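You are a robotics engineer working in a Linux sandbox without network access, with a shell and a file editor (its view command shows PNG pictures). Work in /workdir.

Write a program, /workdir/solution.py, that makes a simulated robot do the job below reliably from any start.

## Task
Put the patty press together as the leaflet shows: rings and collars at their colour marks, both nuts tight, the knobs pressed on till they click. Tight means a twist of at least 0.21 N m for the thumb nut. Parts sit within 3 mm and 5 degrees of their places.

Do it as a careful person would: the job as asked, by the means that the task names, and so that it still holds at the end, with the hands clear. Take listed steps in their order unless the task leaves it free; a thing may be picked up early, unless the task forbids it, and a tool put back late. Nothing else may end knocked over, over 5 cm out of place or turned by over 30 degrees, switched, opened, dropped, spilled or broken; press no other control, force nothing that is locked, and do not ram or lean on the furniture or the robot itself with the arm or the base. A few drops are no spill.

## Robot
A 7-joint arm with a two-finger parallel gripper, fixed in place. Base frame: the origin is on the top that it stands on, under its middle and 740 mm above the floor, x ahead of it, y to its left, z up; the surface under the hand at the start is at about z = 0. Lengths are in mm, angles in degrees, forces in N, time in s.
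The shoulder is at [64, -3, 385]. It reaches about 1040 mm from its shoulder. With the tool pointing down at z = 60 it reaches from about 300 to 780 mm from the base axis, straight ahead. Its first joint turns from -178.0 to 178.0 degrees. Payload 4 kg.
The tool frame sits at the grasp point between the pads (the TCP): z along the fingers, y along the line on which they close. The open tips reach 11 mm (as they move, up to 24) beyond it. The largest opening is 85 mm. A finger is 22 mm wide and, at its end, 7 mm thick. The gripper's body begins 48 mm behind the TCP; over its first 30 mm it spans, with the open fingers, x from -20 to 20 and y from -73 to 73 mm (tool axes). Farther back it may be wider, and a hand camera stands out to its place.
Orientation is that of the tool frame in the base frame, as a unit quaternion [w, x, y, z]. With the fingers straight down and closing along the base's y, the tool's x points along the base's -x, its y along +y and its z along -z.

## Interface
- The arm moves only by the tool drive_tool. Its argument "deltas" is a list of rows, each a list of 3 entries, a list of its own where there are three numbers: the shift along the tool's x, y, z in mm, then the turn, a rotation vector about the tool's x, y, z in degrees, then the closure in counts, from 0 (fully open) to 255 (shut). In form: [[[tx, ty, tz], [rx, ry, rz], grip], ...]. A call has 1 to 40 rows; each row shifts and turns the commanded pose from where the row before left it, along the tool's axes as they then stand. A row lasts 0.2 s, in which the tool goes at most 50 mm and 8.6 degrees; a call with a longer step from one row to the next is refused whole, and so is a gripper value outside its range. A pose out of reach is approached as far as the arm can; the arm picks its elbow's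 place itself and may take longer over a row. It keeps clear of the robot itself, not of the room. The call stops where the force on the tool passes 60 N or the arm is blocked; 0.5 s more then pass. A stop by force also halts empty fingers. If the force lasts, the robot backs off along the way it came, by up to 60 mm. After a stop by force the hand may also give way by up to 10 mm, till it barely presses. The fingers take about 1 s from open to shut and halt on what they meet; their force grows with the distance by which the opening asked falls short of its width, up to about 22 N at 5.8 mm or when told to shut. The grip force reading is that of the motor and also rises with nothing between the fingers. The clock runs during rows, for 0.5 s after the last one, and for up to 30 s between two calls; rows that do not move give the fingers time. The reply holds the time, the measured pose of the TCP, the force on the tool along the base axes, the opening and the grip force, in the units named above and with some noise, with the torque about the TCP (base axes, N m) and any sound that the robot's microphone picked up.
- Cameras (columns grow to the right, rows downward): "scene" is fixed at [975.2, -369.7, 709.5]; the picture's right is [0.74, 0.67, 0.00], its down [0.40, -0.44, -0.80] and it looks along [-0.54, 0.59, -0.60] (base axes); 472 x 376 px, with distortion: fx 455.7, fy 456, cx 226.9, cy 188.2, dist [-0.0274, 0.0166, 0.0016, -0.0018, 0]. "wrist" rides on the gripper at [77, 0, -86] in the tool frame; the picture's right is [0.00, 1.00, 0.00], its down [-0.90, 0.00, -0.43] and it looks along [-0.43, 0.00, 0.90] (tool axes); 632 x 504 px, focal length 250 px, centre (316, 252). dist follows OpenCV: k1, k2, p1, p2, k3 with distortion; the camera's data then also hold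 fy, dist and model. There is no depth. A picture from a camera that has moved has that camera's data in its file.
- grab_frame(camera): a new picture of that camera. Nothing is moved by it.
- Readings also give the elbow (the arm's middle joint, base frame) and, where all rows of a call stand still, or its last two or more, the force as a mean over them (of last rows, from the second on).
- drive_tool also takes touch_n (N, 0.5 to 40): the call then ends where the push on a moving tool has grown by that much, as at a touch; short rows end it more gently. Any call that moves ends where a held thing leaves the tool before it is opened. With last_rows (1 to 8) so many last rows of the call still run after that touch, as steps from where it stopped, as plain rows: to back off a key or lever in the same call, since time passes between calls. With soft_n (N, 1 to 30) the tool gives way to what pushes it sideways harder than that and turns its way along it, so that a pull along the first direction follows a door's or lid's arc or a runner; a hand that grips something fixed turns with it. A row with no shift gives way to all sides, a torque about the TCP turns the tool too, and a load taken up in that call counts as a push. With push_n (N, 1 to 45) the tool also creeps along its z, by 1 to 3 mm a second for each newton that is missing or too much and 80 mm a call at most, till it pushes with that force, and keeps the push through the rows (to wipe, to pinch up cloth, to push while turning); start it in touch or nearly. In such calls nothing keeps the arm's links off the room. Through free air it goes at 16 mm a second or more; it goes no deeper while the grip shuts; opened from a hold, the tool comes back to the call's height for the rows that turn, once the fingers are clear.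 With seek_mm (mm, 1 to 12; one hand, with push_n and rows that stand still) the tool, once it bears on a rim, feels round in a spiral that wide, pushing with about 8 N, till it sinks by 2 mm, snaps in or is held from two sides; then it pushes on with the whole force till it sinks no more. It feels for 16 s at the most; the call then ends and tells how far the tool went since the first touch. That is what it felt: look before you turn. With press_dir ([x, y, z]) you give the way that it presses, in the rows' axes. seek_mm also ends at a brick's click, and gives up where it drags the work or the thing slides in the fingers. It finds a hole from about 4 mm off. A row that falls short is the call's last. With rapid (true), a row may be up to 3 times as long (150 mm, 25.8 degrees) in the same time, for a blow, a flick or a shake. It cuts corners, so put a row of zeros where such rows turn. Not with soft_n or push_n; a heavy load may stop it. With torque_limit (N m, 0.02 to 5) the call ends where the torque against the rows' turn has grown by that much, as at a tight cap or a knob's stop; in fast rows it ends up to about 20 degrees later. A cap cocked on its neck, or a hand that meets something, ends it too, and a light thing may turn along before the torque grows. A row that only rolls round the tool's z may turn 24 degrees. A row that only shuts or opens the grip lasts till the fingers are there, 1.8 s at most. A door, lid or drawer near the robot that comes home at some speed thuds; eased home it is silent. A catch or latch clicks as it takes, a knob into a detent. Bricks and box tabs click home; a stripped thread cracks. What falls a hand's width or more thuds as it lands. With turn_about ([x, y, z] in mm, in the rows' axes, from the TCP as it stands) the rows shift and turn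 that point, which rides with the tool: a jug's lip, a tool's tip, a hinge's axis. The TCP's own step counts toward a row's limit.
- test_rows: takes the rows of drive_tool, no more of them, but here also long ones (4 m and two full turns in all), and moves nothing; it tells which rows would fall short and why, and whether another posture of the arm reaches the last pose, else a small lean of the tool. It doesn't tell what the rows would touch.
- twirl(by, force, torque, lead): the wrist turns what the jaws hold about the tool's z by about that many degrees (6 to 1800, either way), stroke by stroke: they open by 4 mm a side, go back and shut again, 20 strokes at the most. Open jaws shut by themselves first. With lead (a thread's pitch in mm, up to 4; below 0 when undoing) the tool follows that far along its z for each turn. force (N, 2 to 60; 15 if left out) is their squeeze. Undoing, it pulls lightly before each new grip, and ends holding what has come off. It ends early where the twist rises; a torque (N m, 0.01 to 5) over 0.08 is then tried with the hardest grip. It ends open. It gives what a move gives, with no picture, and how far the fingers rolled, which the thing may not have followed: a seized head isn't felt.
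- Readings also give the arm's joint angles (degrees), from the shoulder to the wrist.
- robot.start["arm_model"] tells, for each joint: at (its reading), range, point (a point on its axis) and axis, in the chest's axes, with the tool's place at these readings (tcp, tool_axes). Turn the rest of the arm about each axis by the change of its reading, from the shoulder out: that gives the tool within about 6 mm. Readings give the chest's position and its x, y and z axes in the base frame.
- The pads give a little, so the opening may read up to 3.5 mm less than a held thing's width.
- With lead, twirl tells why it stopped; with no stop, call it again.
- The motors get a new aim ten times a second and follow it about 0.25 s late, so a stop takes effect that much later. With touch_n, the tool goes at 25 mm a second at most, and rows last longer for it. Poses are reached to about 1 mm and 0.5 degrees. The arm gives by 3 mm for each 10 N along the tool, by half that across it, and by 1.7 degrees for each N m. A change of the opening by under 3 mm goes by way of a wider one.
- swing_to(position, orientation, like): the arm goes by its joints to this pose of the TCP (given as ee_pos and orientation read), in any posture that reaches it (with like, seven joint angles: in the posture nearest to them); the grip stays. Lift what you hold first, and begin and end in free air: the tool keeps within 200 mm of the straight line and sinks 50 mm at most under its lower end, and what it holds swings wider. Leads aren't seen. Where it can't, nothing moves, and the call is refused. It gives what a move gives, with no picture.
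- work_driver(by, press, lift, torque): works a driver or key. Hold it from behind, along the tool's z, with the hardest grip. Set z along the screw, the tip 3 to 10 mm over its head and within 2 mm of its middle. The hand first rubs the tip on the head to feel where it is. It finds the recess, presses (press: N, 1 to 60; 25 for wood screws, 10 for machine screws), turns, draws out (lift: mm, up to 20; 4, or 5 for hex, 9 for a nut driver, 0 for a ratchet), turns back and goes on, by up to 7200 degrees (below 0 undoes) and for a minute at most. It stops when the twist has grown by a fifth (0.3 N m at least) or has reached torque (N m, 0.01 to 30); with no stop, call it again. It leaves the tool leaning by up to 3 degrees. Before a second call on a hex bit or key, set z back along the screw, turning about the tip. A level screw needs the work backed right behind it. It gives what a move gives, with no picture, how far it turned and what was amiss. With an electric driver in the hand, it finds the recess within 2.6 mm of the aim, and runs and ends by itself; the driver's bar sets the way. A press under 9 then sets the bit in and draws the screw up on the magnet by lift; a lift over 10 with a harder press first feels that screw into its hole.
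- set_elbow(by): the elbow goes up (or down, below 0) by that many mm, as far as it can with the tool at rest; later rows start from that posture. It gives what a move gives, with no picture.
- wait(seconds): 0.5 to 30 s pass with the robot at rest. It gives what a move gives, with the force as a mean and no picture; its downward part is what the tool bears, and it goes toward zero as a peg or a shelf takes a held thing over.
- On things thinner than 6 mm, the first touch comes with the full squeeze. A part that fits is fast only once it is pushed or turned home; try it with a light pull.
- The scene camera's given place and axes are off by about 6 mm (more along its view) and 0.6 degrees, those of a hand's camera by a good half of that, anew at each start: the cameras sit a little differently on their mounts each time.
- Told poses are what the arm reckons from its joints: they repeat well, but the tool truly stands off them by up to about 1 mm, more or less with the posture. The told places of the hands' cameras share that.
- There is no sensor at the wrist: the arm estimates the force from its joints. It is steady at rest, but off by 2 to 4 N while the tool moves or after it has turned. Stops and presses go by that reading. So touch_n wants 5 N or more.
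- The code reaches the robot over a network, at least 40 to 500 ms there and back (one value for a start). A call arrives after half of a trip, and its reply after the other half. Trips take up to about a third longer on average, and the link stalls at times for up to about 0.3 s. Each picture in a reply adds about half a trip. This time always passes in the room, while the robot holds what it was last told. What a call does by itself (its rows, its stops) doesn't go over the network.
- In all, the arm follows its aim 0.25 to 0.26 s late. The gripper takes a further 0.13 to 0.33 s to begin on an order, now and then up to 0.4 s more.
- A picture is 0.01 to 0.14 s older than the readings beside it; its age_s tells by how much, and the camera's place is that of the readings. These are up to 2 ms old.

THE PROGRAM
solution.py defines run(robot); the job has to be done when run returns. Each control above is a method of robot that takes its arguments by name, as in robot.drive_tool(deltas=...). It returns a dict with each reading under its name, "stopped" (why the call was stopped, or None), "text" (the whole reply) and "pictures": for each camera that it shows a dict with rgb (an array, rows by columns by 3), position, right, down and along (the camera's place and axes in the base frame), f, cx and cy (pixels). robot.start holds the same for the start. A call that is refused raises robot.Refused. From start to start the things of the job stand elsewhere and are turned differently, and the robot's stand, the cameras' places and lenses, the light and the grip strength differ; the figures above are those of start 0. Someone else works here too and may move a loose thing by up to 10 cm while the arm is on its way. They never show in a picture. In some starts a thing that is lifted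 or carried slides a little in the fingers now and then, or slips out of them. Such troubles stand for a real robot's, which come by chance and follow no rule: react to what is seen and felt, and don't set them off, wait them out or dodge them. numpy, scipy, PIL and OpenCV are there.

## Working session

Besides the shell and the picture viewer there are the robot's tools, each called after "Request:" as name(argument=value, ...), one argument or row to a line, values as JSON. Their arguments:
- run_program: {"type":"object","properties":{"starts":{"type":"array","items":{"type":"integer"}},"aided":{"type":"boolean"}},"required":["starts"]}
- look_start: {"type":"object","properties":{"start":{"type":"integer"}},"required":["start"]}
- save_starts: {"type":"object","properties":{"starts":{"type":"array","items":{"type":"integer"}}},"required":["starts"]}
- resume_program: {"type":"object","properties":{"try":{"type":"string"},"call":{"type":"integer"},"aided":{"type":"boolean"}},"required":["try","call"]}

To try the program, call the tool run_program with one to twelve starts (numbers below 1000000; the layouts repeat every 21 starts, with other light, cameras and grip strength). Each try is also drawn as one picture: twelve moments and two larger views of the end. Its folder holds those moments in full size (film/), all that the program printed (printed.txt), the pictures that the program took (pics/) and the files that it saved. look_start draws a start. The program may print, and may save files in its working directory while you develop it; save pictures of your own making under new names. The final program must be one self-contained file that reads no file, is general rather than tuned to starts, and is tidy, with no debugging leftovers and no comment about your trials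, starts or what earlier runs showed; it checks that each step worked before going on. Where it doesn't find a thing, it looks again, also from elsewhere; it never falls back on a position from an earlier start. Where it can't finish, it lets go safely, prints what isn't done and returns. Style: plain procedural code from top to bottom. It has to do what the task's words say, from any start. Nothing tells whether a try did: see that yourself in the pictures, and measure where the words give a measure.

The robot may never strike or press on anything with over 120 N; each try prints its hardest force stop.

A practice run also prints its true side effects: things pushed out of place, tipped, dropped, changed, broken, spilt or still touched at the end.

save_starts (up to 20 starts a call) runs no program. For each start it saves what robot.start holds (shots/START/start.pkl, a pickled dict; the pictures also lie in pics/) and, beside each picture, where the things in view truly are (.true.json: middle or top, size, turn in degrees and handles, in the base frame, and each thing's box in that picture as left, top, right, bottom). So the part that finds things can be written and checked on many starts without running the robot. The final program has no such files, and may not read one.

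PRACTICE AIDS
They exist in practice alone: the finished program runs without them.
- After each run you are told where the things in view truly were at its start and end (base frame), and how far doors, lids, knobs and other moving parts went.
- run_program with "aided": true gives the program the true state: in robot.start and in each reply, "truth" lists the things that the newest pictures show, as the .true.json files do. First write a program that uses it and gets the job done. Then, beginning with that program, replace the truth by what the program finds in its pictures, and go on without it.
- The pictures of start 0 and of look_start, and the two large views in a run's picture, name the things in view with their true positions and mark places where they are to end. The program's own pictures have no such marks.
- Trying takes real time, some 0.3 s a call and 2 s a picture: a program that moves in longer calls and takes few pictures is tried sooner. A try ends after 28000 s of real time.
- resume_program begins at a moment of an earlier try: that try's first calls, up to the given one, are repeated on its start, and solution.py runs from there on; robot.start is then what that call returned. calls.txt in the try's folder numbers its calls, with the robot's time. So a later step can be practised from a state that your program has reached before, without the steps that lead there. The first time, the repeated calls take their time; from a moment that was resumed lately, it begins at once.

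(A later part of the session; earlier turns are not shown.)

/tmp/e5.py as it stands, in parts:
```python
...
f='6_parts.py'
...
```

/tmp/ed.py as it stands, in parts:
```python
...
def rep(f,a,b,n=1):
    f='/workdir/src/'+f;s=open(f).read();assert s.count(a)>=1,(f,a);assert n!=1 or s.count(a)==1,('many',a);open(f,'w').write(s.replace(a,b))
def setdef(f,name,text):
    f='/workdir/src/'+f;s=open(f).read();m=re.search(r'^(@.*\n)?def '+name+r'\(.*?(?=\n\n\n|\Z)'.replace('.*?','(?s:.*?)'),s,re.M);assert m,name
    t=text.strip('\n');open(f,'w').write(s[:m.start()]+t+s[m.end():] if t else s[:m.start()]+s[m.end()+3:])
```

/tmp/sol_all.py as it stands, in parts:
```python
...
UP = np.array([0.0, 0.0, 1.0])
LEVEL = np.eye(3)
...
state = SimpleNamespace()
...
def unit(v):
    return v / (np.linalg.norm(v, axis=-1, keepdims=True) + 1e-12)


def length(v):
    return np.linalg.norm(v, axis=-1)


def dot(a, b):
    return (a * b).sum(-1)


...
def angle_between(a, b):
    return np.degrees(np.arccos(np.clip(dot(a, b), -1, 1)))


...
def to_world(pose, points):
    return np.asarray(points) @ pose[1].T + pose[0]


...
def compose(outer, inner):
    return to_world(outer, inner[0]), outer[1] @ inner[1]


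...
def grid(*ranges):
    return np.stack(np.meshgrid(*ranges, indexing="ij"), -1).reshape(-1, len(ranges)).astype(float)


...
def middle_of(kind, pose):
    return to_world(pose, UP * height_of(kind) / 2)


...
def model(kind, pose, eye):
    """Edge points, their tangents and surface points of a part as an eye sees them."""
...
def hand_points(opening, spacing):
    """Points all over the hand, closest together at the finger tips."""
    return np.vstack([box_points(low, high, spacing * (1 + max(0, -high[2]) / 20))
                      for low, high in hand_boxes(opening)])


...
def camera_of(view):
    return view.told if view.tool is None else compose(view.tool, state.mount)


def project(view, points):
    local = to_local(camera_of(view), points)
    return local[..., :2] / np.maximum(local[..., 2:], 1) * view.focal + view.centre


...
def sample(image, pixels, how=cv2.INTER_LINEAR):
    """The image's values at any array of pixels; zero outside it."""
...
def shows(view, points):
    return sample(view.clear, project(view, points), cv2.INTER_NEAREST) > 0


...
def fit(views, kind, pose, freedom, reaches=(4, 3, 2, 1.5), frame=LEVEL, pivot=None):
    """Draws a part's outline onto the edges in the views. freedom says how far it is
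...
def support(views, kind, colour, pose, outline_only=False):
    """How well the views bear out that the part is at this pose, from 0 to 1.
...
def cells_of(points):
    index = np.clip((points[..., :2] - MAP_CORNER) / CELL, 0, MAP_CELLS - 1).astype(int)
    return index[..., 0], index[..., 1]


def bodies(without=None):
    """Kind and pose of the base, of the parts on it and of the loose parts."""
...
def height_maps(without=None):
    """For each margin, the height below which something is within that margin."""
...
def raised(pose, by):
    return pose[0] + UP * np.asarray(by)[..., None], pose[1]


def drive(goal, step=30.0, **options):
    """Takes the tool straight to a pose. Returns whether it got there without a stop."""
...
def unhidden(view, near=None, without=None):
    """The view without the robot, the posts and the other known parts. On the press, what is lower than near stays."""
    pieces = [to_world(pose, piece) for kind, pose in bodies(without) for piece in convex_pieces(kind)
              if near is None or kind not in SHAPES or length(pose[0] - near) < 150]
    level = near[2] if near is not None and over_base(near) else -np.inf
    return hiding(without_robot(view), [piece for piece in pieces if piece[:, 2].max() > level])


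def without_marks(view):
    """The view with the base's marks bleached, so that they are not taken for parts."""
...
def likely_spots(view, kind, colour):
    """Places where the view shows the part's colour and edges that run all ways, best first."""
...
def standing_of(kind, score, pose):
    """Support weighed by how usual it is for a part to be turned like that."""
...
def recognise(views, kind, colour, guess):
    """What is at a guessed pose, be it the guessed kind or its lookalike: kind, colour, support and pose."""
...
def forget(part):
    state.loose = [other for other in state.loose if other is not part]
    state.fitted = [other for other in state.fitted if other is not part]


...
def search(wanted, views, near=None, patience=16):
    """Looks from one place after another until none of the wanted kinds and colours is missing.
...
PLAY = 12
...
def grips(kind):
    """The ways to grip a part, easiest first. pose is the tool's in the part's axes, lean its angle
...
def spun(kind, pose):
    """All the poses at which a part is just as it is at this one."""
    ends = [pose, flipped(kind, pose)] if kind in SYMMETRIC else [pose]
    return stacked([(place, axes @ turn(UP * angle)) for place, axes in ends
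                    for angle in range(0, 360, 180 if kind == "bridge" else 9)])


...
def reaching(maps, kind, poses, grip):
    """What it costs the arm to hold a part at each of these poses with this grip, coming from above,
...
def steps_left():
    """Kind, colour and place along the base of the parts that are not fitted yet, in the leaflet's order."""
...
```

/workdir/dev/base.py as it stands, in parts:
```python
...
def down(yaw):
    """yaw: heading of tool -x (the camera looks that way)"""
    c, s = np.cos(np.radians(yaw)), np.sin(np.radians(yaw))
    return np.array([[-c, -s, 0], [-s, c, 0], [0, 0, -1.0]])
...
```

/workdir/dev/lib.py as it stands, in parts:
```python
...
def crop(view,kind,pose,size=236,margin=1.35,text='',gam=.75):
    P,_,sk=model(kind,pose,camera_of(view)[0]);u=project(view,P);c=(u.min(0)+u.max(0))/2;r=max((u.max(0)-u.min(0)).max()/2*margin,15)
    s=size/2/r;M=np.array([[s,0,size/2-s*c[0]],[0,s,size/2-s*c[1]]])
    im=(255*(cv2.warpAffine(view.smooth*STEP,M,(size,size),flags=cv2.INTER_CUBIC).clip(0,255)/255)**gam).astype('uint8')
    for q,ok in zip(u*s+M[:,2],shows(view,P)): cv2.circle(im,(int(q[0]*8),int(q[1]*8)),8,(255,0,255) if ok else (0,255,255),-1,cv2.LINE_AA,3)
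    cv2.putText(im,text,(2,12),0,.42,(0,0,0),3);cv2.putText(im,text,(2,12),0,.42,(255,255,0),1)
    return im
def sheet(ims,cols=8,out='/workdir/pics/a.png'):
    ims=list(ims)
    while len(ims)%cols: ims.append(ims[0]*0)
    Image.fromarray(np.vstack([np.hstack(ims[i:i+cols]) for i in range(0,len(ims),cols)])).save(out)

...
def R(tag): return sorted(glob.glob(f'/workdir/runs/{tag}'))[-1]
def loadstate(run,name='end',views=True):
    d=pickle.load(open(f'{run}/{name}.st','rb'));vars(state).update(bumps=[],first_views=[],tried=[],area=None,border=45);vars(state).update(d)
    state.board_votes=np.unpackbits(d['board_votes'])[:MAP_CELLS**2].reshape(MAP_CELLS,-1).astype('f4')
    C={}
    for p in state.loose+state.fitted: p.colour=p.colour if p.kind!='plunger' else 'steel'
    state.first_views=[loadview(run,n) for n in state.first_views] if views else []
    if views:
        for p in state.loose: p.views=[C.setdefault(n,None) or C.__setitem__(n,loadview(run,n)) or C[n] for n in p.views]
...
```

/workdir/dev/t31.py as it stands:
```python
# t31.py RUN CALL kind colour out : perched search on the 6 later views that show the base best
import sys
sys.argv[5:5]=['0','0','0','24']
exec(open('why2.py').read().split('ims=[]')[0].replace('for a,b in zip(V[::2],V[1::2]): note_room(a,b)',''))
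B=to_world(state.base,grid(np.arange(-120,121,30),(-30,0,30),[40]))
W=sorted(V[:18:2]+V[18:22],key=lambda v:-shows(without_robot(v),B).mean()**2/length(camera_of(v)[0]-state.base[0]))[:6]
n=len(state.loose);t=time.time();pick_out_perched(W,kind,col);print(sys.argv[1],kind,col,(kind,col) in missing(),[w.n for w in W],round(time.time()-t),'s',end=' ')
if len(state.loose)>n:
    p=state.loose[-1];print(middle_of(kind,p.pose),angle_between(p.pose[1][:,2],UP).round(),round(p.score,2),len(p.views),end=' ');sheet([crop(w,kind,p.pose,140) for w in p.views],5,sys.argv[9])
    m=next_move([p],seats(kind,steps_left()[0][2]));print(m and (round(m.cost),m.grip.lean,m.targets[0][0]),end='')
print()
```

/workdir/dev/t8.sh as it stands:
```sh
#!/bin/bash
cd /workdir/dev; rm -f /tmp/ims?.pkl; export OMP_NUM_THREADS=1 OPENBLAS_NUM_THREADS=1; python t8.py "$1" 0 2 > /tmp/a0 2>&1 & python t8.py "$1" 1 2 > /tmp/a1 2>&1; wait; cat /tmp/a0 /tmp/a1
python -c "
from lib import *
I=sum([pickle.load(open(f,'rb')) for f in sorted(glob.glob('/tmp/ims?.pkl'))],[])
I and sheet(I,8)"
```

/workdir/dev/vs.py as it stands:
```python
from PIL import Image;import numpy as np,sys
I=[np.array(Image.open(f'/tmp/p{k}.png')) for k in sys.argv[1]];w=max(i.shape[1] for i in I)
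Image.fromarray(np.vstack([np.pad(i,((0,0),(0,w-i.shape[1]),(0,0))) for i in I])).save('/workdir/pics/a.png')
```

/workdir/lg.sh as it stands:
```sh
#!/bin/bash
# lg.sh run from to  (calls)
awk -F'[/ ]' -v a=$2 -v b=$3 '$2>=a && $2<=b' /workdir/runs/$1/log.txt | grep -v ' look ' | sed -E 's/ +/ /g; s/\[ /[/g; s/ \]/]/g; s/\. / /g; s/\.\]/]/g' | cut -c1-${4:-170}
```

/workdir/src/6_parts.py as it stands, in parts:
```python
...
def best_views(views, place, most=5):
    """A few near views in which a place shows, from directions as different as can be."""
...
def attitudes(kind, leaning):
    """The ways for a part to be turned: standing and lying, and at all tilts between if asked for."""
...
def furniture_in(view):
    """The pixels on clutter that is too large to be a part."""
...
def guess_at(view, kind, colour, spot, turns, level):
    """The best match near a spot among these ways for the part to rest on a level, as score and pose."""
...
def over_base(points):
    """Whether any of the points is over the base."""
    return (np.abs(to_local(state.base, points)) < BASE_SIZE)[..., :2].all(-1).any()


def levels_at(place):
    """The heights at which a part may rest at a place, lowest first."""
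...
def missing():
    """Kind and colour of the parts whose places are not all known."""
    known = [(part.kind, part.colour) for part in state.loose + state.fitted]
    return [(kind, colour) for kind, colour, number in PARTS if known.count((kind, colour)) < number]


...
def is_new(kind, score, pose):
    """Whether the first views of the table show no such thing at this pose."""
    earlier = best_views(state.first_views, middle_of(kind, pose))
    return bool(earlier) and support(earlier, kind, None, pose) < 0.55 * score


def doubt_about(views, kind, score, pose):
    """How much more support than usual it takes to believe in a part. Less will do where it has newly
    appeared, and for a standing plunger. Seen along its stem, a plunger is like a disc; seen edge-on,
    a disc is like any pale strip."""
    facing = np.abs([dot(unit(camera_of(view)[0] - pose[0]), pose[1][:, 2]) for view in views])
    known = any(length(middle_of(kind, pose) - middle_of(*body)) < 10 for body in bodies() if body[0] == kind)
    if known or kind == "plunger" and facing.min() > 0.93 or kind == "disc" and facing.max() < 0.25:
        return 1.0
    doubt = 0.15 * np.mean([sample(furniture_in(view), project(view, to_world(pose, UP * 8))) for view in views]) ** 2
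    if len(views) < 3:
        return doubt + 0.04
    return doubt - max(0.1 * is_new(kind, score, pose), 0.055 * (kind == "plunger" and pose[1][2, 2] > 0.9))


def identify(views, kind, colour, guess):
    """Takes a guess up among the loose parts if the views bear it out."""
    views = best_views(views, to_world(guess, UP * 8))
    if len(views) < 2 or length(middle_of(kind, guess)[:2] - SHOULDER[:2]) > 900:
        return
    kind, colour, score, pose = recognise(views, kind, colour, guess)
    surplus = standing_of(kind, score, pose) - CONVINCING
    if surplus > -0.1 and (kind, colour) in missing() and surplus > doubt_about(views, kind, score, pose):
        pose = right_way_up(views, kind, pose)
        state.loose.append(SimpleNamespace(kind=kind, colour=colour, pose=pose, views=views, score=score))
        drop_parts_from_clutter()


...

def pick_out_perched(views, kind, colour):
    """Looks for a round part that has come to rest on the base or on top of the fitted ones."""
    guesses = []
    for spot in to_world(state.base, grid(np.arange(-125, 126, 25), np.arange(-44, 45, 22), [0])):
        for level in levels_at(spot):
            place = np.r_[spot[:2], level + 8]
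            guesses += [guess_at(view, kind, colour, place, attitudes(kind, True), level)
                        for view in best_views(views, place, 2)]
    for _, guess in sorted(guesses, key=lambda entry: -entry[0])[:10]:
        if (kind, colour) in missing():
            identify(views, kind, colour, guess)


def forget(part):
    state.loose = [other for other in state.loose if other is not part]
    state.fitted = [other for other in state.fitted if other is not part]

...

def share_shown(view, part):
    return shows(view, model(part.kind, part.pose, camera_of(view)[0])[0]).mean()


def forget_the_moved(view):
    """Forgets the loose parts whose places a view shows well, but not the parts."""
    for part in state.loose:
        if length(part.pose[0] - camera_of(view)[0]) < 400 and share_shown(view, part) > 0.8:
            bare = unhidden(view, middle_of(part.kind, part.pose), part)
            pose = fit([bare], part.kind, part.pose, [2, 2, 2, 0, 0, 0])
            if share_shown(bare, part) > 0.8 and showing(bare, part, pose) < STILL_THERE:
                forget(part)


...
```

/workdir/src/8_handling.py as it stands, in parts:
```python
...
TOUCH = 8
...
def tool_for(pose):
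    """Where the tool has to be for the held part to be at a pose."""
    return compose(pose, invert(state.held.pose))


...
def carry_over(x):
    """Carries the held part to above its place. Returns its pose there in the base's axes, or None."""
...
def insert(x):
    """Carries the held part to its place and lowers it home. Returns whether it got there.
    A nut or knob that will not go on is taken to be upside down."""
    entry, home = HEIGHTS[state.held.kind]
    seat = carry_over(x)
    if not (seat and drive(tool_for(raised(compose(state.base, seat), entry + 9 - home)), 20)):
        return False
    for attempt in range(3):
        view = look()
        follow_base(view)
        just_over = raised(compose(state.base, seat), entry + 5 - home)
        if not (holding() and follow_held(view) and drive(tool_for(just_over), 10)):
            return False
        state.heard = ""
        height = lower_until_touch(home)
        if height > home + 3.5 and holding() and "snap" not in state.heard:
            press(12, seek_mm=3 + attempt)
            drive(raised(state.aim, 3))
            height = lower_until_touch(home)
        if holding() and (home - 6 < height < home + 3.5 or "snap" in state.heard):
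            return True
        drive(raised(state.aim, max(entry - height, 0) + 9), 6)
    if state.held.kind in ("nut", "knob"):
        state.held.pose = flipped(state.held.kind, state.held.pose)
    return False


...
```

View /workdir/pics/a.png

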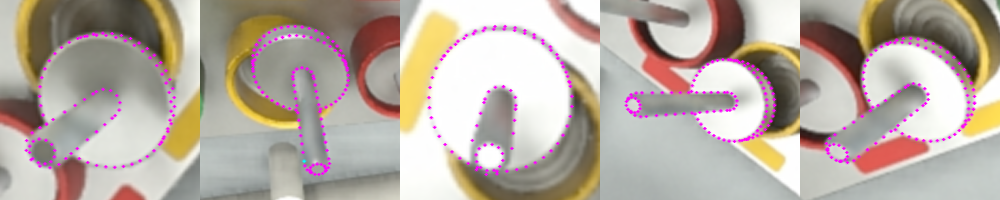

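```bash
cd /workdir/dev && python - <<'E'
from ed import *
setdef('6_parts.py','pick_out_perched','''
def pick_out_perched(views, kind, colour):
    """Looks for a round part that has come to rest on the base or on top of the fitted ones."""
    guesses = []
    for spot in to_world(state.base, grid(np.arange(-125, 126, 25), np.arange(-44, 45, 22), [0])):
        for level in levels_at(spot):
            place = np.r_[spot[:2], level + 8]
            near = best_views(views, place, 4)
            for view in near[:2]:
                guess = guess_at(view, kind, colour, place, attitudes(kind, True), level)[1]
                guess = fit(near, kind, guess, [3, 3, 3, 6, 6, 6], (4, 2))
                guesses.append((support(near, kind, colour, guess), guess))
    for _, guess in sorted(guesses, key=lambda entry: -entry[0])[:10]:
        if (kind, colour) in missing():
            identify(views, kind, colour, guess)
''')
rep('8_handling.py','''    seat = carry_over(x)
    if not (seat and drive(tool_for(raised(compose(state.base, seat), entry + 9 - home)), 20)):
''','''    seat = carry_over(x)
    care = dict(touch_n=2 * TOUCH) if len(state.loose) + 1 < len(steps_left()) else {}
    if not (seat and drive(tool_for(raised(compose(state.base, seat), entry + 9 - home)), 20, **care)):
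''')
rep('8_handling.py','''    A nut or knob that will not go on is taken to be upside down."""''','''    While a part is lost, it feels its way down. A nut or knob that will not go on is taken to be upside down."""''')
E
export OMP_NUM_THREADS=1 OPENBLAS_NUM_THREADS=1; xargs -P2 -L1 python t31.py < perch.txt
```

```text
031_start261 collar green False [204, 225, 223, 208, 222, 212] 7 s [532.92 -68.43  21.  ] 0.0 0.74 5 (10, 0, array([548.68, -24.67,  82.  ]))
023_start117 collar green False [170, 172, 174, 191, 190, 180] 5 s [ 78.1  358.76  89.  ] 0.0 0.69 3 (9, 0, array([ 53.24, 365.  ,  82.  ]))
031_start254 sleeve pale False [114, 116, 113, 101, 95, 97] 25 s [454.53  -4.33  24.38] 88.0 0.6 5 (63, 55, array([ 410., -110.,    3.]))
031_start263 knob black False [189, 208, 195, 191, 193, 205] 17 s [405.15 322.36  28.24] 66.0 0.63 3 (18, 24, array([339.62, 369.7 ,  98.  ]))
031_start257 collar yellow True [160, 162, 168, 164, 166, 170] 7 s 
031_start272 knob black False [191, 211, 193, 212, 199, 209] 15 s [370.68 302.49  94.65] 0.0 0.69 5 (3, 0, array([335.2 , 305.43,  98.  ]))
031_start262 knob black False [242, 244, 261, 260, 263, 262] 16 s [338.35 353.61  61.18] 42.0 0.54 3 (47, 0, array([278.78, 379.58,  98.  ]))
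031_start267 plunger steel False [112, 92, 111, 98, 113, 110] 19 s [223.33 289.94  88.86] 0.0 0.66 5 (0, 0, array([234.26, 305.07,  25.  ]))
031_start262 plunger steel True [115, 114, 102, 117, 100, 116] 19 s 
031_start262 disc pale True [40, 38, 52, 42, 59, 46] 12 s 
030_start249 plunger steel True [87, 67, 71, 69, 85, 86] 21 s 
031_start267 nut black True [267, 247, 266, 268, 253, 249] 16 s [202.4  326.59  27.61] 100.0 0.58 2 None
```

```bash
cd /workdir/dev && sed -i 's/len(p.views),end/np.round([share_shown(w,p) for w in p.views],2),end/' t31.py; export OMP_NUM_THREADS=1 OPENBLAS_NUM_THREADS=1; sed -n '1,4p;6,8p;12p' perch.txt | xargs -P2 -L1 python t31.py | cut -c1-170; python vs.py 6c
```

```text
031_start261 collar green False [204, 225, 223, 208, 222, 212] 6 s [532.92 -68.43  21.  ] 0.0 0.74 [0.74 0.93 0.36 0.94 0.46] (10, 0, array([548.68, -24.67,  82.  ]))
023_start117 collar green False [170, 172, 174, 191, 190, 180] 7 s [ 78.1  358.76  89.  ] 0.0 0.69 [0.87 0.75 0.99] (9, 0, array([ 53.24, 365.  ,  82.  ]))
031_start254 sleeve pale False [114, 116, 113, 101, 95, 97] 36 s [454.53  -4.33  24.38] 88.0 0.6 [0.7  0.73 0.76 0.29 0.68] (63, 55, array([ 410., -110.,    3.]))
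031_start263 knob black False [189, 208, 195, 191, 193, 205] 20 s [405.15 322.36  28.24] 66.0 0.63 [0.9  0.68 0.67] (18, 24, array([339.62, 369.7 ,  98.  ]))
031_start262 knob black False [242, 244, 261, 260, 263, 262] 17 s [338.35 353.61  61.18] 42.0 0.54 [0.56 0.49 0.44] (47, 0, array([278.78, 379.58,  98.  ]))
031_start272 knob black False [191, 211, 193, 212, 199, 209] 14 s [370.68 302.49  94.65] 0.0 0.69 [1.   0.69 1.   1.   0.51] (3, 0, array([335.2 , 305.43,  98.  ]))
031_start267 plunger steel False [112, 92, 111, 98, 113, 110] 22 s [223.33 289.94  88.86] 0.0 0.66 [1.   0.99 1.   1.   1.  ] (0, 0, array([234.26, 305.07,  25.  ]))
031_start267 nut black True [267, 247, 266, 268, 253, 249] 18 s [202.4  326.59  27.61] 100.0 0.58 [0.49 0.6 ] None
```

View /workdir/pics/a.png

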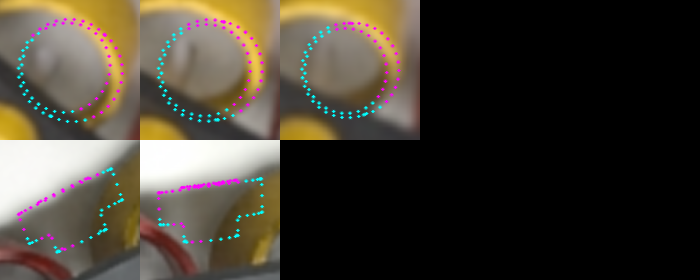

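```bash
cd /workdir/dev && python - <<'E'
from ed import *
setdef('6_parts.py','share_shown','')
setdef('6_parts.py','doubt_about','''
def share_shown(view, kind, pose):
    return shows(view, model(kind, pose, camera_of(view)[0])[0]).mean()


def is_ambiguous(views, kind, pose):
    """Whether the views cannot tell such a part from something else. Seen along its stem, a plunger is like a disc;
    seen edge-on, a disc is like any pale strip; half hidden in the press, anything is like the fitted parts."""
    middle = middle_of(kind, pose)
    facing = np.abs([dot(unit(camera_of(view)[0] - pose[0]), pose[1][:, 2]) for view in views])
    return (kind == "plunger" and facing.min() > 0.93 or kind == "disc" and facing.max() < 0.25
            or over_base(middle) and sum(share_shown(view, kind, pose) for view in views) < 1.8
            or any(length(middle - middle_of(*body)) < 10 for body in bodies() if body[0] == kind))


def doubt_about(views, kind, score, pose):
    """How much more support than usual it takes to believe in a part. Less will do where it has newly
    appeared, and for a standing plunger."""
    doubt = 0.15 * np.mean([sample(furniture_in(view), project(view, to_world(pose, UP * 8))) for view in views]) ** 2
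    if len(views) < 3:
        return doubt + 0.04
    return doubt - max(0.1 * is_new(kind, score, pose), 0.055 * (kind == "plunger" and pose[1][2, 2] > 0.9))
''')
rep('6_parts.py','''    if surplus > -0.1 and (kind, colour) in missing() and surplus > doubt_about(views, kind, score, pose):
''','''    if surplus < -0.1 or (kind, colour) not in missing() or is_ambiguous(views, kind, pose):
        return
    if surplus > doubt_about(views, kind, score, pose):
''')
rep('6_parts.py','share_shown(view, part)','share_shown(view, part.kind, part.pose)')
rep('6_parts.py','share_shown(bare, part)','share_shown(bare, part.kind, part.pose)')
rep('8_handling.py','share_shown(view, part)','share_shown(view, part.kind, before)')
E
sed -i 's/share_shown(w,p)/share_shown(w,p.kind,p.pose)/' t31.py; grep -n '.\{121,\}' ../src/*.py; export OMP_NUM_THREADS=1 OPENBLAS_NUM_THREADS=1; cat >> perch.txt <<'E'
031_start266 513 collar green /tmp/pd.png
031_start256 409 collar yellow /tmp/pe.png
031_start256 506 knob black /tmp/pf.png
031_start261 385 sleeve pale /tmp/pg.png
031_start261 166 ring green /tmp/ph.png
031_start271 83 disc pale /tmp/pi.png
031_start263 393 nut black /tmp/pj.png
E
xargs -P2 -L1 python t31.py < perch.txt | sed -E 's/\[[0-9, ]+\]//' | cut -c1-150; cd ..; python dev/slips.py 029 030 031 | cut -c1-190
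```

```text
031_start261 collar green False  6 s [532.92 -68.43  21.  ] 0.0 0.74 [0.74 0.93 0.36 0.94 0.46] (10, 0, array([548.68, -24.67,  82.  ]))
023_start117 collar green False  6 s [ 78.1  358.76  89.  ] 0.0 0.69 [0.87 0.75 0.99] (9, 0, array([ 53.24, 365.  ,  82.  ]))
031_start254 sleeve pale False  26 s [454.53  -4.33  24.38] 88.0 0.6 [0.7  0.73 0.76 0.29 0.68] (63, 55, array([ 410., -110.,    3.]))
031_start263 knob black False  15 s [405.15 322.36  28.24] 66.0 0.63 [0.9  0.68 0.67] (18, 24, array([339.62, 369.7 ,  98.  ]))
031_start257 collar yellow True  8 s 
031_start262 knob black True  18 s 
031_start272 knob black False  17 s [370.68 302.49  94.65] 0.0 0.69 [1.   0.69 1.   1.   0.51] (3, 0, array([335.2 , 305.43,  98.  ]))
031_start262 plunger steel True  23 s 
031_start267 plunger steel False  27 s [223.33 289.94  88.86] 0.0 0.66 [1.   0.99 1.   1.   1.  ] (0, 0, array([234.26, 305.07,  25.  ]))
031_start262 disc pale True  14 s 
030_start249 plunger steel True  23 s 
031_start267 nut black True  19 s 
031_start256 collar yellow True  8 s 
031_start266 collar green False  6 s [443.15 377.92  24.7 ] 84.0 0.55 [0.41 0.55 0.6  0.59] None
031_start256 knob black True  17 s 
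031_start261 ring green True  18 s 
031_start261 sleeve pale True  47 s 
031_start271 disc pale True  18 s 
031_start263 nut black True  15 s 
029_start222 964/416 pick collar [231.1 482. 6.1] -> [ 52.8 364.5 82. ] 0.0 | sw  96. 417. 163.]  | found ] t0.0 s0.76 knob [214.1 700.6 8. ] t0.0 s0.78
030_start234 267/112 pick ring [121.8 320. 8. ] -> [267.1 355.5 14. ] 0.0 | sw 268. 356. 182.]  | found ] t0.0 s0.50 ring [131.5 301.8 8. ] t0.0 s0.65
030_start237 261/127 pick ring [-101.9 303.6 8. ] -> [258.9 280.3 14. ] 0.0 | sw 259. 281. 181.]  | found ] t0.0 s0.74 ring [143.9 400.1 0. ] t0.0 s0.77
030_start238 210/105 pick ring [-162.6 329.6 4.7] -> [350.7 262.3 14. ] 0.0 | sw 352. 259. 180.]  | found ] t0.0 s0.73 ring [272.4 326. -0. ] t0.0 s0.72
030_start243 273/143 pick ring [-183.2 249. 8. ] -> [ 54.2 364.5 14. ] 0.0 | sw  46. 361. 180.]  | found  t0.0 s0.60 ring [-30.9 338.2 5.8] t15.1 s0.71
030_start247 409/243 pick nut [552.8 359.4 8. ] -> [100.6 378.2 89.6] 0.0 | sw 139. 398. 174.]  | found  t0.0 s0.77 nut [356.2 447.6 16. ] t180.0 s0.64
030_start249 283/169 pick plunger [-86.8 441.2 8. ] -> [402.4 353.6 25. ] 0.0 | sw 360. 383. 225.]  | found t0.0 s0.69 collar [540.9 200.5 8. ] t0.0 s0.64
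031_start261 191/102 pick ring [332. 159. 8.] -> [443.6 62.6 14. ] 0.0 | sw 435. 74. 182.]  | found ] t0.0 s0.67 ring [334.9 158.1 8. ] t0.0 s0.65
031_start263 72/34 pick disc [399.4 136.5 0. ] -> [271.5 375.1 14. ] 0.0 | sw 271. 376. 170.]  | found  t15.2 s0.58 disc [295. 354.2 14. ] t0.0 s0.65
031_start263 432/264 pick sleeve [533.4 530.1 0. ] -> [458.8 358.5 14. ] 0.0 | sw 530. 496. 209.]  | found 0.0 s0.62 sleeve [502.3 572. 8.7] t83.1 s0.73
36 runs; in lift 14
```

```bash
cd /workdir/dev; cat > t46.py <<'E'
from lib import *
run=R('031_start267');loadstate(run,'end',False)
sts=sorted(int(f.split('/c')[-1][:-3]) for f in glob.glob(run+'/c*.st'));loadstate(run,f'c{sts[-1]}',False)
p=[q for q in state.loose if q.kind=='nut'][0];m=middle_of('nut',p.pose);print(m,p.pose[1][:,2])
H=height_maps(p)
ys=np.arange(370,450,4)
print('y',ys)
for x in range(180,290,16): print(x,H[2][cells_of(np.c_[ys*0+x,ys])].astype(int))
poses=spun('nut',p.pose);out=[]
import lib
lib.OUT_OF_THE_QUESTION=2000
for g in grips('nut'):
    if g.lean>=24:
        c,j=reaching(H,'nut',poses,g);k=c.argmin();out.append((round(float(min(c[k],9999))),g.lean,g.width,g.pad.round(1),(poses[1][k]@g.pose[1])[:,2],g,k))
for o in sorted(out,key=lambda e:e[0])[:4]:
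    g,k=o[-2:];T=compose((poses[0][k],poses[1][k]),g.pose);hp=hand_points(g.width+PLAY,4.);P=to_world(T,hp);d=H[2][cells_of(P)]-P[:,2]
    print(o[:5],d.max().round(1),P[d.argmax()],hp[d.argmax()],(d>0).sum())
E
python t46.py
```

```text
[229.3  413.62  14.61] [ 0.1   0.99 -0.02]
y [370 374 378 382 386 390 394 398 402 406 410 414 418 422 426 430 434 438 442 446]
180 [  0   0   0   0   0   0   0   0   0   0   0  64  70  79  79  76  70 106 106 103]
196 [  0   0   0   0   0   0   0   0   0   0   0  61   0  76  76   0  64  49   0 100]
212 [  0   0   0   0   0   0   0   0   0   0   0   0   0   0   0   0  67  64  64 103]
228 [ 0  0  0  0  0  0  0  0  0  0  0  0  0  0  0  0  0 67 70 70]
244 [ 0  0  0  0  0  0  0  0  0  0  0  0  0  0  0  0 67 67  0 64]
260 [ 0  0  0  0  0  0  0  0  0  0  0  0  0  0  0 70 70 49 49 46]
276 [ 0  0  0  0  0  0  0  0  0  0  0  0  0  0 76 76 70 58 58 52]
(247, 90, 29, array([ 8. ,  0. , 22.4]), array([ 0.44,  0.23, -0.87])) 3.3 [176.08 444.16 109.1 ] [ 59.  19. -76.] 1
(263, 90, 29, array([ 8. ,  0. , 20.6]), array([ 0.3 ,  0.24, -0.92])) 7.9 [182.88 459.7  116.46] [ 78.  19. -76.] 2
(283, 90, 29, array([ 8. ,  0. , 18.9]), array([ 0.16,  0.26, -0.95])) 13.0 [269.31 429.16  63.41] [ 10.8  52.5 -17.4] 6
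(375, 90, 29.3, array([-8. ,  0. , 22.4]), array([-0.45,  0.03, -0.89])) 35.9 [301.11 418.71  37.46] [-18.   -52.65 -30.44] 10
```

```bash
cd /workdir/dev; time ./t8.sh '030*,031*' | sed -E "s/last \[[^]]*\]//" | cut -c1-230
```

```text
232 [22] 22 50s []  min 0.57 []
234 [28] 28 111s [('nut', 'black')]  min 0.50 []
237 [16] 16 41s []  min 0.59 []
241 [14] 14 37s []  min 0.55 []
244 [12] 12 41s []  min 0.56 []
248 [12] 12 33s []  min 0.57 []
252 [16] 16 51s []  min 0.57 []
256 [16] 16 41s []  min 0.57 []
259 [20] 20 56s []  min 0.64 []
262 [12] 12 26s []  min 0.50 []
266 [16] 16 25s []  min 0.60 []
271 [16] 16 41s []  min 0.58 []
233 [16] 16 39s []  min 0.61 []
235 [12] 12 24s []  min 0.54 []
238 [16] 16 45s []  min 0.57 []
243 [14] 14 30s []  min 0.56 []
247 [14] 14 31s []  min 0.57 []
249 [14] 14 41s []  min 0.55 []
254 [16] 16 38s []  min 0.60 []
257 [14] 14 30s []  min 0.54 []
261 [14] 14 34s []  min 0.62 []
263 [16] 16 30s []  min 0.54 []
267 [12] 12 24s []  min 0.62 []
272 [16] 16 44s []  min 0.62 []
real	9m27.055s
user	16m16.900s
sys	0m2.879s
```

```bash
cd /workdir/dev; cat > t47.py <<'E'
# t47.py RUN kind colour x y z out: why a part is not found in the first survey
from lib import *
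import re
r=R(sys.argv[1]);kind,col=sys.argv[2:4];c=np.array(sys.argv[4:7],float)
k=min(int(re.search(r'c(\d+)\.st',f).group(1)) for f in glob.glob(r+'/c*.st'));loadstate(r,f'c{k}');V=state.first_views;state.first_views=[]
for q in state.loose:
    if length(middle_of(q.kind,q.pose)-c)<20: forget(q)
ims=[]
for v in V[0:8:2]+V[9::2]:
    v=unhidden(without_marks(v))
    if not shows(v,c): continue
    S=likely_spots(v,kind,col);k=[i for i,x in enumerate(S) if length((x-c)[:2])<30]
    G=[guess_at(v,kind,col,S[i],t,4) for i in k[:1] for t in ([LEVEL],attitudes(kind,False),attitudes(kind,True))]
    print(v.n,'d',round(length(camera_of(v)[0]-c)),'ranks',k,end=' ')
    for sc,g in G:
        W=best_views(V,to_world(g,UP*8));y=recognise(W,kind,col,g);print(f'| g{sc:.2f} {y[0]} s{y[2]:.2f} t{angle_between(y[3][1][:,2],UP):.0f} st{standing_of(y[0],y[2],y[3]):.2f} db{doubt_about(W,y[0],y[2],y[3]):.2f}',end=' ')
    print()
    if G and not ims: ims=[crop(w,y[0],y[3],160,text=f'{w.n} {support([w],y[0],y[1],y[3]):.2f} {support([w],y[0],None,y[3],True):.2f}') for w in W]
sheet(ims,5,sys.argv[7])
E
export OMP_NUM_THREADS=1 OPENBLAS_NUM_THREADS=1; ../lg.sh 030_start234 280 332 170 | grep -E 'pick |searched|sight'; python t47.py 030_start234 nut black 578 472 12 /tmp/p1.png > /tmp/o1 2>&1 & python t47.py 021_start107 plunger steel 215 368 12 /tmp/p2.png; wait; cat /tmp/o1; python vs.py 12
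```

```text
522/286 pick nut [484.2 444.8 -0] t0.0 s0.59 cost 16 lean 0 w 29.3 to [215.1 354.9 89.6] 0.0
536/288 sight True nut [484.5 445 0] t0.0 s0.67 d [0.3 0.3 0]
538/290 sight True nut [483.9 445.6 0] t0.0 s0.53 d [-0.6 0.6 0]
555/304 searched [] nut [576.6 475.3 2.9] t36.9 s0.60 nut [476.9 415.9 19.7] t132.3 s0.57
555/304 pick nut [476.9 415.9 19.7] t132.3 s0.57 cost 57 lean 125 w 29.3 to [362.4 220 14.9] 72.0
566/306 sight True nut [477.5 417.1 19.2] t125.2 s0.46 d [0.5 1.3 -0.6]
571/308 sight True nut [477.5 417.1 20.2] t126.5 s0.37 d [0.1 -0.1 1]
603/331 searched [] nut [576.6 475.3 2.9] t36.9 s0.60 nut [420 44.5 12.5] t89.3 s0.48
603/331 pick nut [576.6 475.3 2.9] t36.9 s0.60 cost 52 lean 45 w 29.3 to [370 220 3] 0.0
16 d 347 ranks [1, 7, 9] | g0.32 disc s0.68 t19 st0.63 db0.00 | g0.36 disc s0.68 t19 st0.63 db0.00 | g0.36 disc s0.68 t19 st0.63 db0.00 
20 d 308 ranks [1, 4, 12] | g0.27 disc s0.68 t19 st0.63 db0.00 | g0.37 disc s0.69 t19 st0.64 db0.00 | g0.38 disc s0.69 t19 st0.64 db0.00 
1 d 391 ranks [2, 5, 13, 15, 45] | g0.22 nut s0.46 t38 st0.43 db0.00 | g0.35 nut s0.45 t39 st0.41 db0.00 | g0.35 nut s0.45 t39 st0.41 db0.00 
3 d 335 ranks [3, 9, 19] | g0.18 nut s0.44 t39 st0.41 db0.00 | g0.24 nut s0.31 t18 st0.29 db0.00 | g0.24 nut s0.18 t0 st0.18 db0.00 
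7 d 391 ranks [0, 6, 17, 18, 30, 54] | g0.25 nut s0.44 t39 st0.41 db0.00 | g0.27 nut s0.31 t19 st0.29 db0.00 | g0.33 nut s0.43 t155 st0.35 db0.00 
14 d 518 ranks [0, 2, 5, 19, 27, 52] | g0.25 nut s0.45 t39 st0.42 db0.00 | g0.27 nut s0.44 t39 st0.41 db0.00 | g0.45 nut s0.44 t40 st0.41 db0.00 
18 d 376 ranks [2, 9, 20, 22, 60] | g0.35 nut s0.45 t39 st0.42 db0.00 | g0.39 nut s0.45 t40 st0.42 db0.00 | g0.41 nut s0.45 t40 st0.42 db0.00 
24 d 381 ranks [0, 5, 8, 30] | g0.41 nut s0.45 t40 st0.42 db0.00 | g0.44 nut s0.45 t40 st0.42 db0.00 | g0.51 nut s0.45 t40 st0.42 db0.00 
26 d 426 ranks [0, 3, 6, 21, 34] | g0.25 nut s0.45 t40 st0.42 db0.00 | g0.32 nut s0.45 t40 st0.42 db0.00 | g0.32 nut s0.45 t40 st0.42 db0.00 
```

View /workdir/pics/a.png

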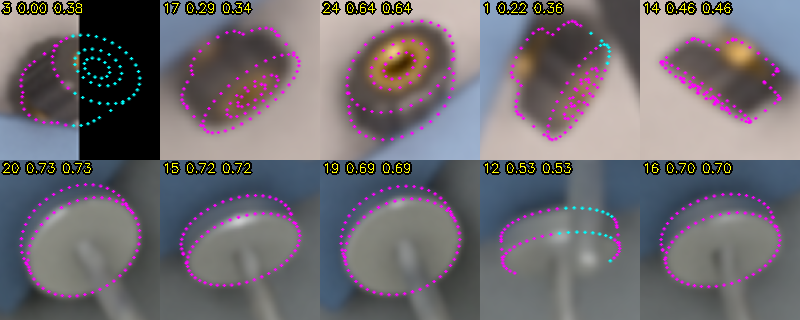

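```bash
cd /workdir/dev && python - <<'E'
from ed import *
setdef('6_parts.py','doubt_about','''
def doubt_about(views, kind, score, pose, leniency):
    """How much more support than usual it takes to believe in a part. Less will do where it has newly
    appeared, and for a standing plunger."""
    doubt = 0.15 * np.mean([sample(furniture_in(view), project(view, to_world(pose, UP * 8))) for view in views]) ** 2
    if len(views) < 3:
        return doubt + 0.04
    return doubt - max(leniency, 0.1 * is_new(kind, score, pose), 0.055 * (kind == "plunger" and pose[1][2, 2] > 0.9))
''')
rep('6_parts.py','''    """Takes a guess up among the loose parts if the views bear it out."""
''','''    """Takes a guess up among the loose parts if the views bear it out. Late in a long search, less will do."""
    leniency = np.interp(len(views), (16, 30), (0, 0.08))
''')
rep('6_parts.py','if surplus > doubt_about(views, kind, score, pose):','if surplus > doubt_about(views, kind, score, pose, leniency):')
E
sed -i 's/doubt_about(W,y\[0\],y\[2\],y\[3\])/doubt_about(W,y[0],y[2],y[3],0)/' t47.py; ./t8.sh '030*234,030*232,021*107,021*129,022*137,024*112,031*259,029*226' | sed -E "s/last \[[^]]*\]//" | cut -c1-230; grep -E 'searched' ../runs/021_start107/log.txt | head -3 | cut -c1-200; python -c "
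from lib import *
import re
r=R('021_start107');k=min(int(re.search(r'c(\d+)\.st',f).group(1)) for f in glob.glob(r+'/c*.st'));loadstate(r,f'c{k}',False)
print([(p.kind,p.pose[0].round()) for p in state.loose if p.kind in('disc','plunger')])"
```

```text
107 [28] 28 124s [('plunger', 'steel')]  min 0.52 []
137 [24] 24 61s []  min 0.52 []
226 [18] 28 54s []  min 0.46 ['plunger [-197.  445.    9.] t18 s0.46', 'OLD ring [-84. 424.   8.] t0 s0.72']
234 [28] 28 96s [('nut', 'black')]  min 0.50 []
129 [24] 28 75s []  min 0.49 ['nut [906. 185.   4.] t53 s0.49', 'OLD sleeve [801. 169.  -0.] t0 s0.77']
112 [22] 22 68s []  min 0.50 []
232 [22] 22 51s []  min 0.57 []
259 [20] 20 44s []  min 0.64 []
192/58 searched [('plunger', 'steel')] disc [231.2 367.6   8.4] t19.0 s0.68 bridge [ 742.8 -282.1   19.3] t0.0 s0.60
415/162 searched [] plunger [ 410.3 -109.2    0. ] t0.0 s0.61 disc [137.8 383.1   0. ] t0.0 s0.69
915/406 searched [('bridge', 'black')] knob [ 663.6 -285.2    8. ] t0.0 s0.65 collar [ 584.5 -326.3    8. ] t0.0 s0.70
[('plunger', array([297., 119.,   8.])), ('disc', array([ 351., -129.,   -0.])), ('disc', array([352., 298.,   8.])), ('plunger', array([260., 291.,   8.])), ('disc', array([231., 368.,   8.]))]
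```

```bash
cd /workdir && ls && wc -l src/*.py && grep -n "leniency" -r src dev && cat mk.sh
```

```text
__pycache__
dev
lg.sh
mk.sh
pics
runs
shots
solution.py
src
start0
  358 src/1_head.py
  239 src/2_vision.py
  122 src/3_room.py
  138 src/4_moving.py
  111 src/5_finding.py
  410 src/6_parts.py
  147 src/7_planning.py
  459 src/8_handling.py
   46 src/9_run.py
 2030 total
src/6_parts.py:291:def doubt_about(views, kind, score, pose, leniency):
src/6_parts.py:297:    return doubt - max(leniency, 0.1 * is_new(kind, score, pose), 0.055 * (kind == "plunger" and pose[1][2, 2] > 0.9))
src/6_parts.py:302:    leniency = np.interp(len(views), (16, 30), (0, 0.08))
src/6_parts.py:310:    if surplus > doubt_about(views, kind, score, pose, leniency):
#!/bin/bash
cd /workdir; cat src/[0-9]*.py dev/debug.py "$@" > solution.py; python -m pyflakes solution.py 2>/dev/null; python -m py_compile solution.py
```

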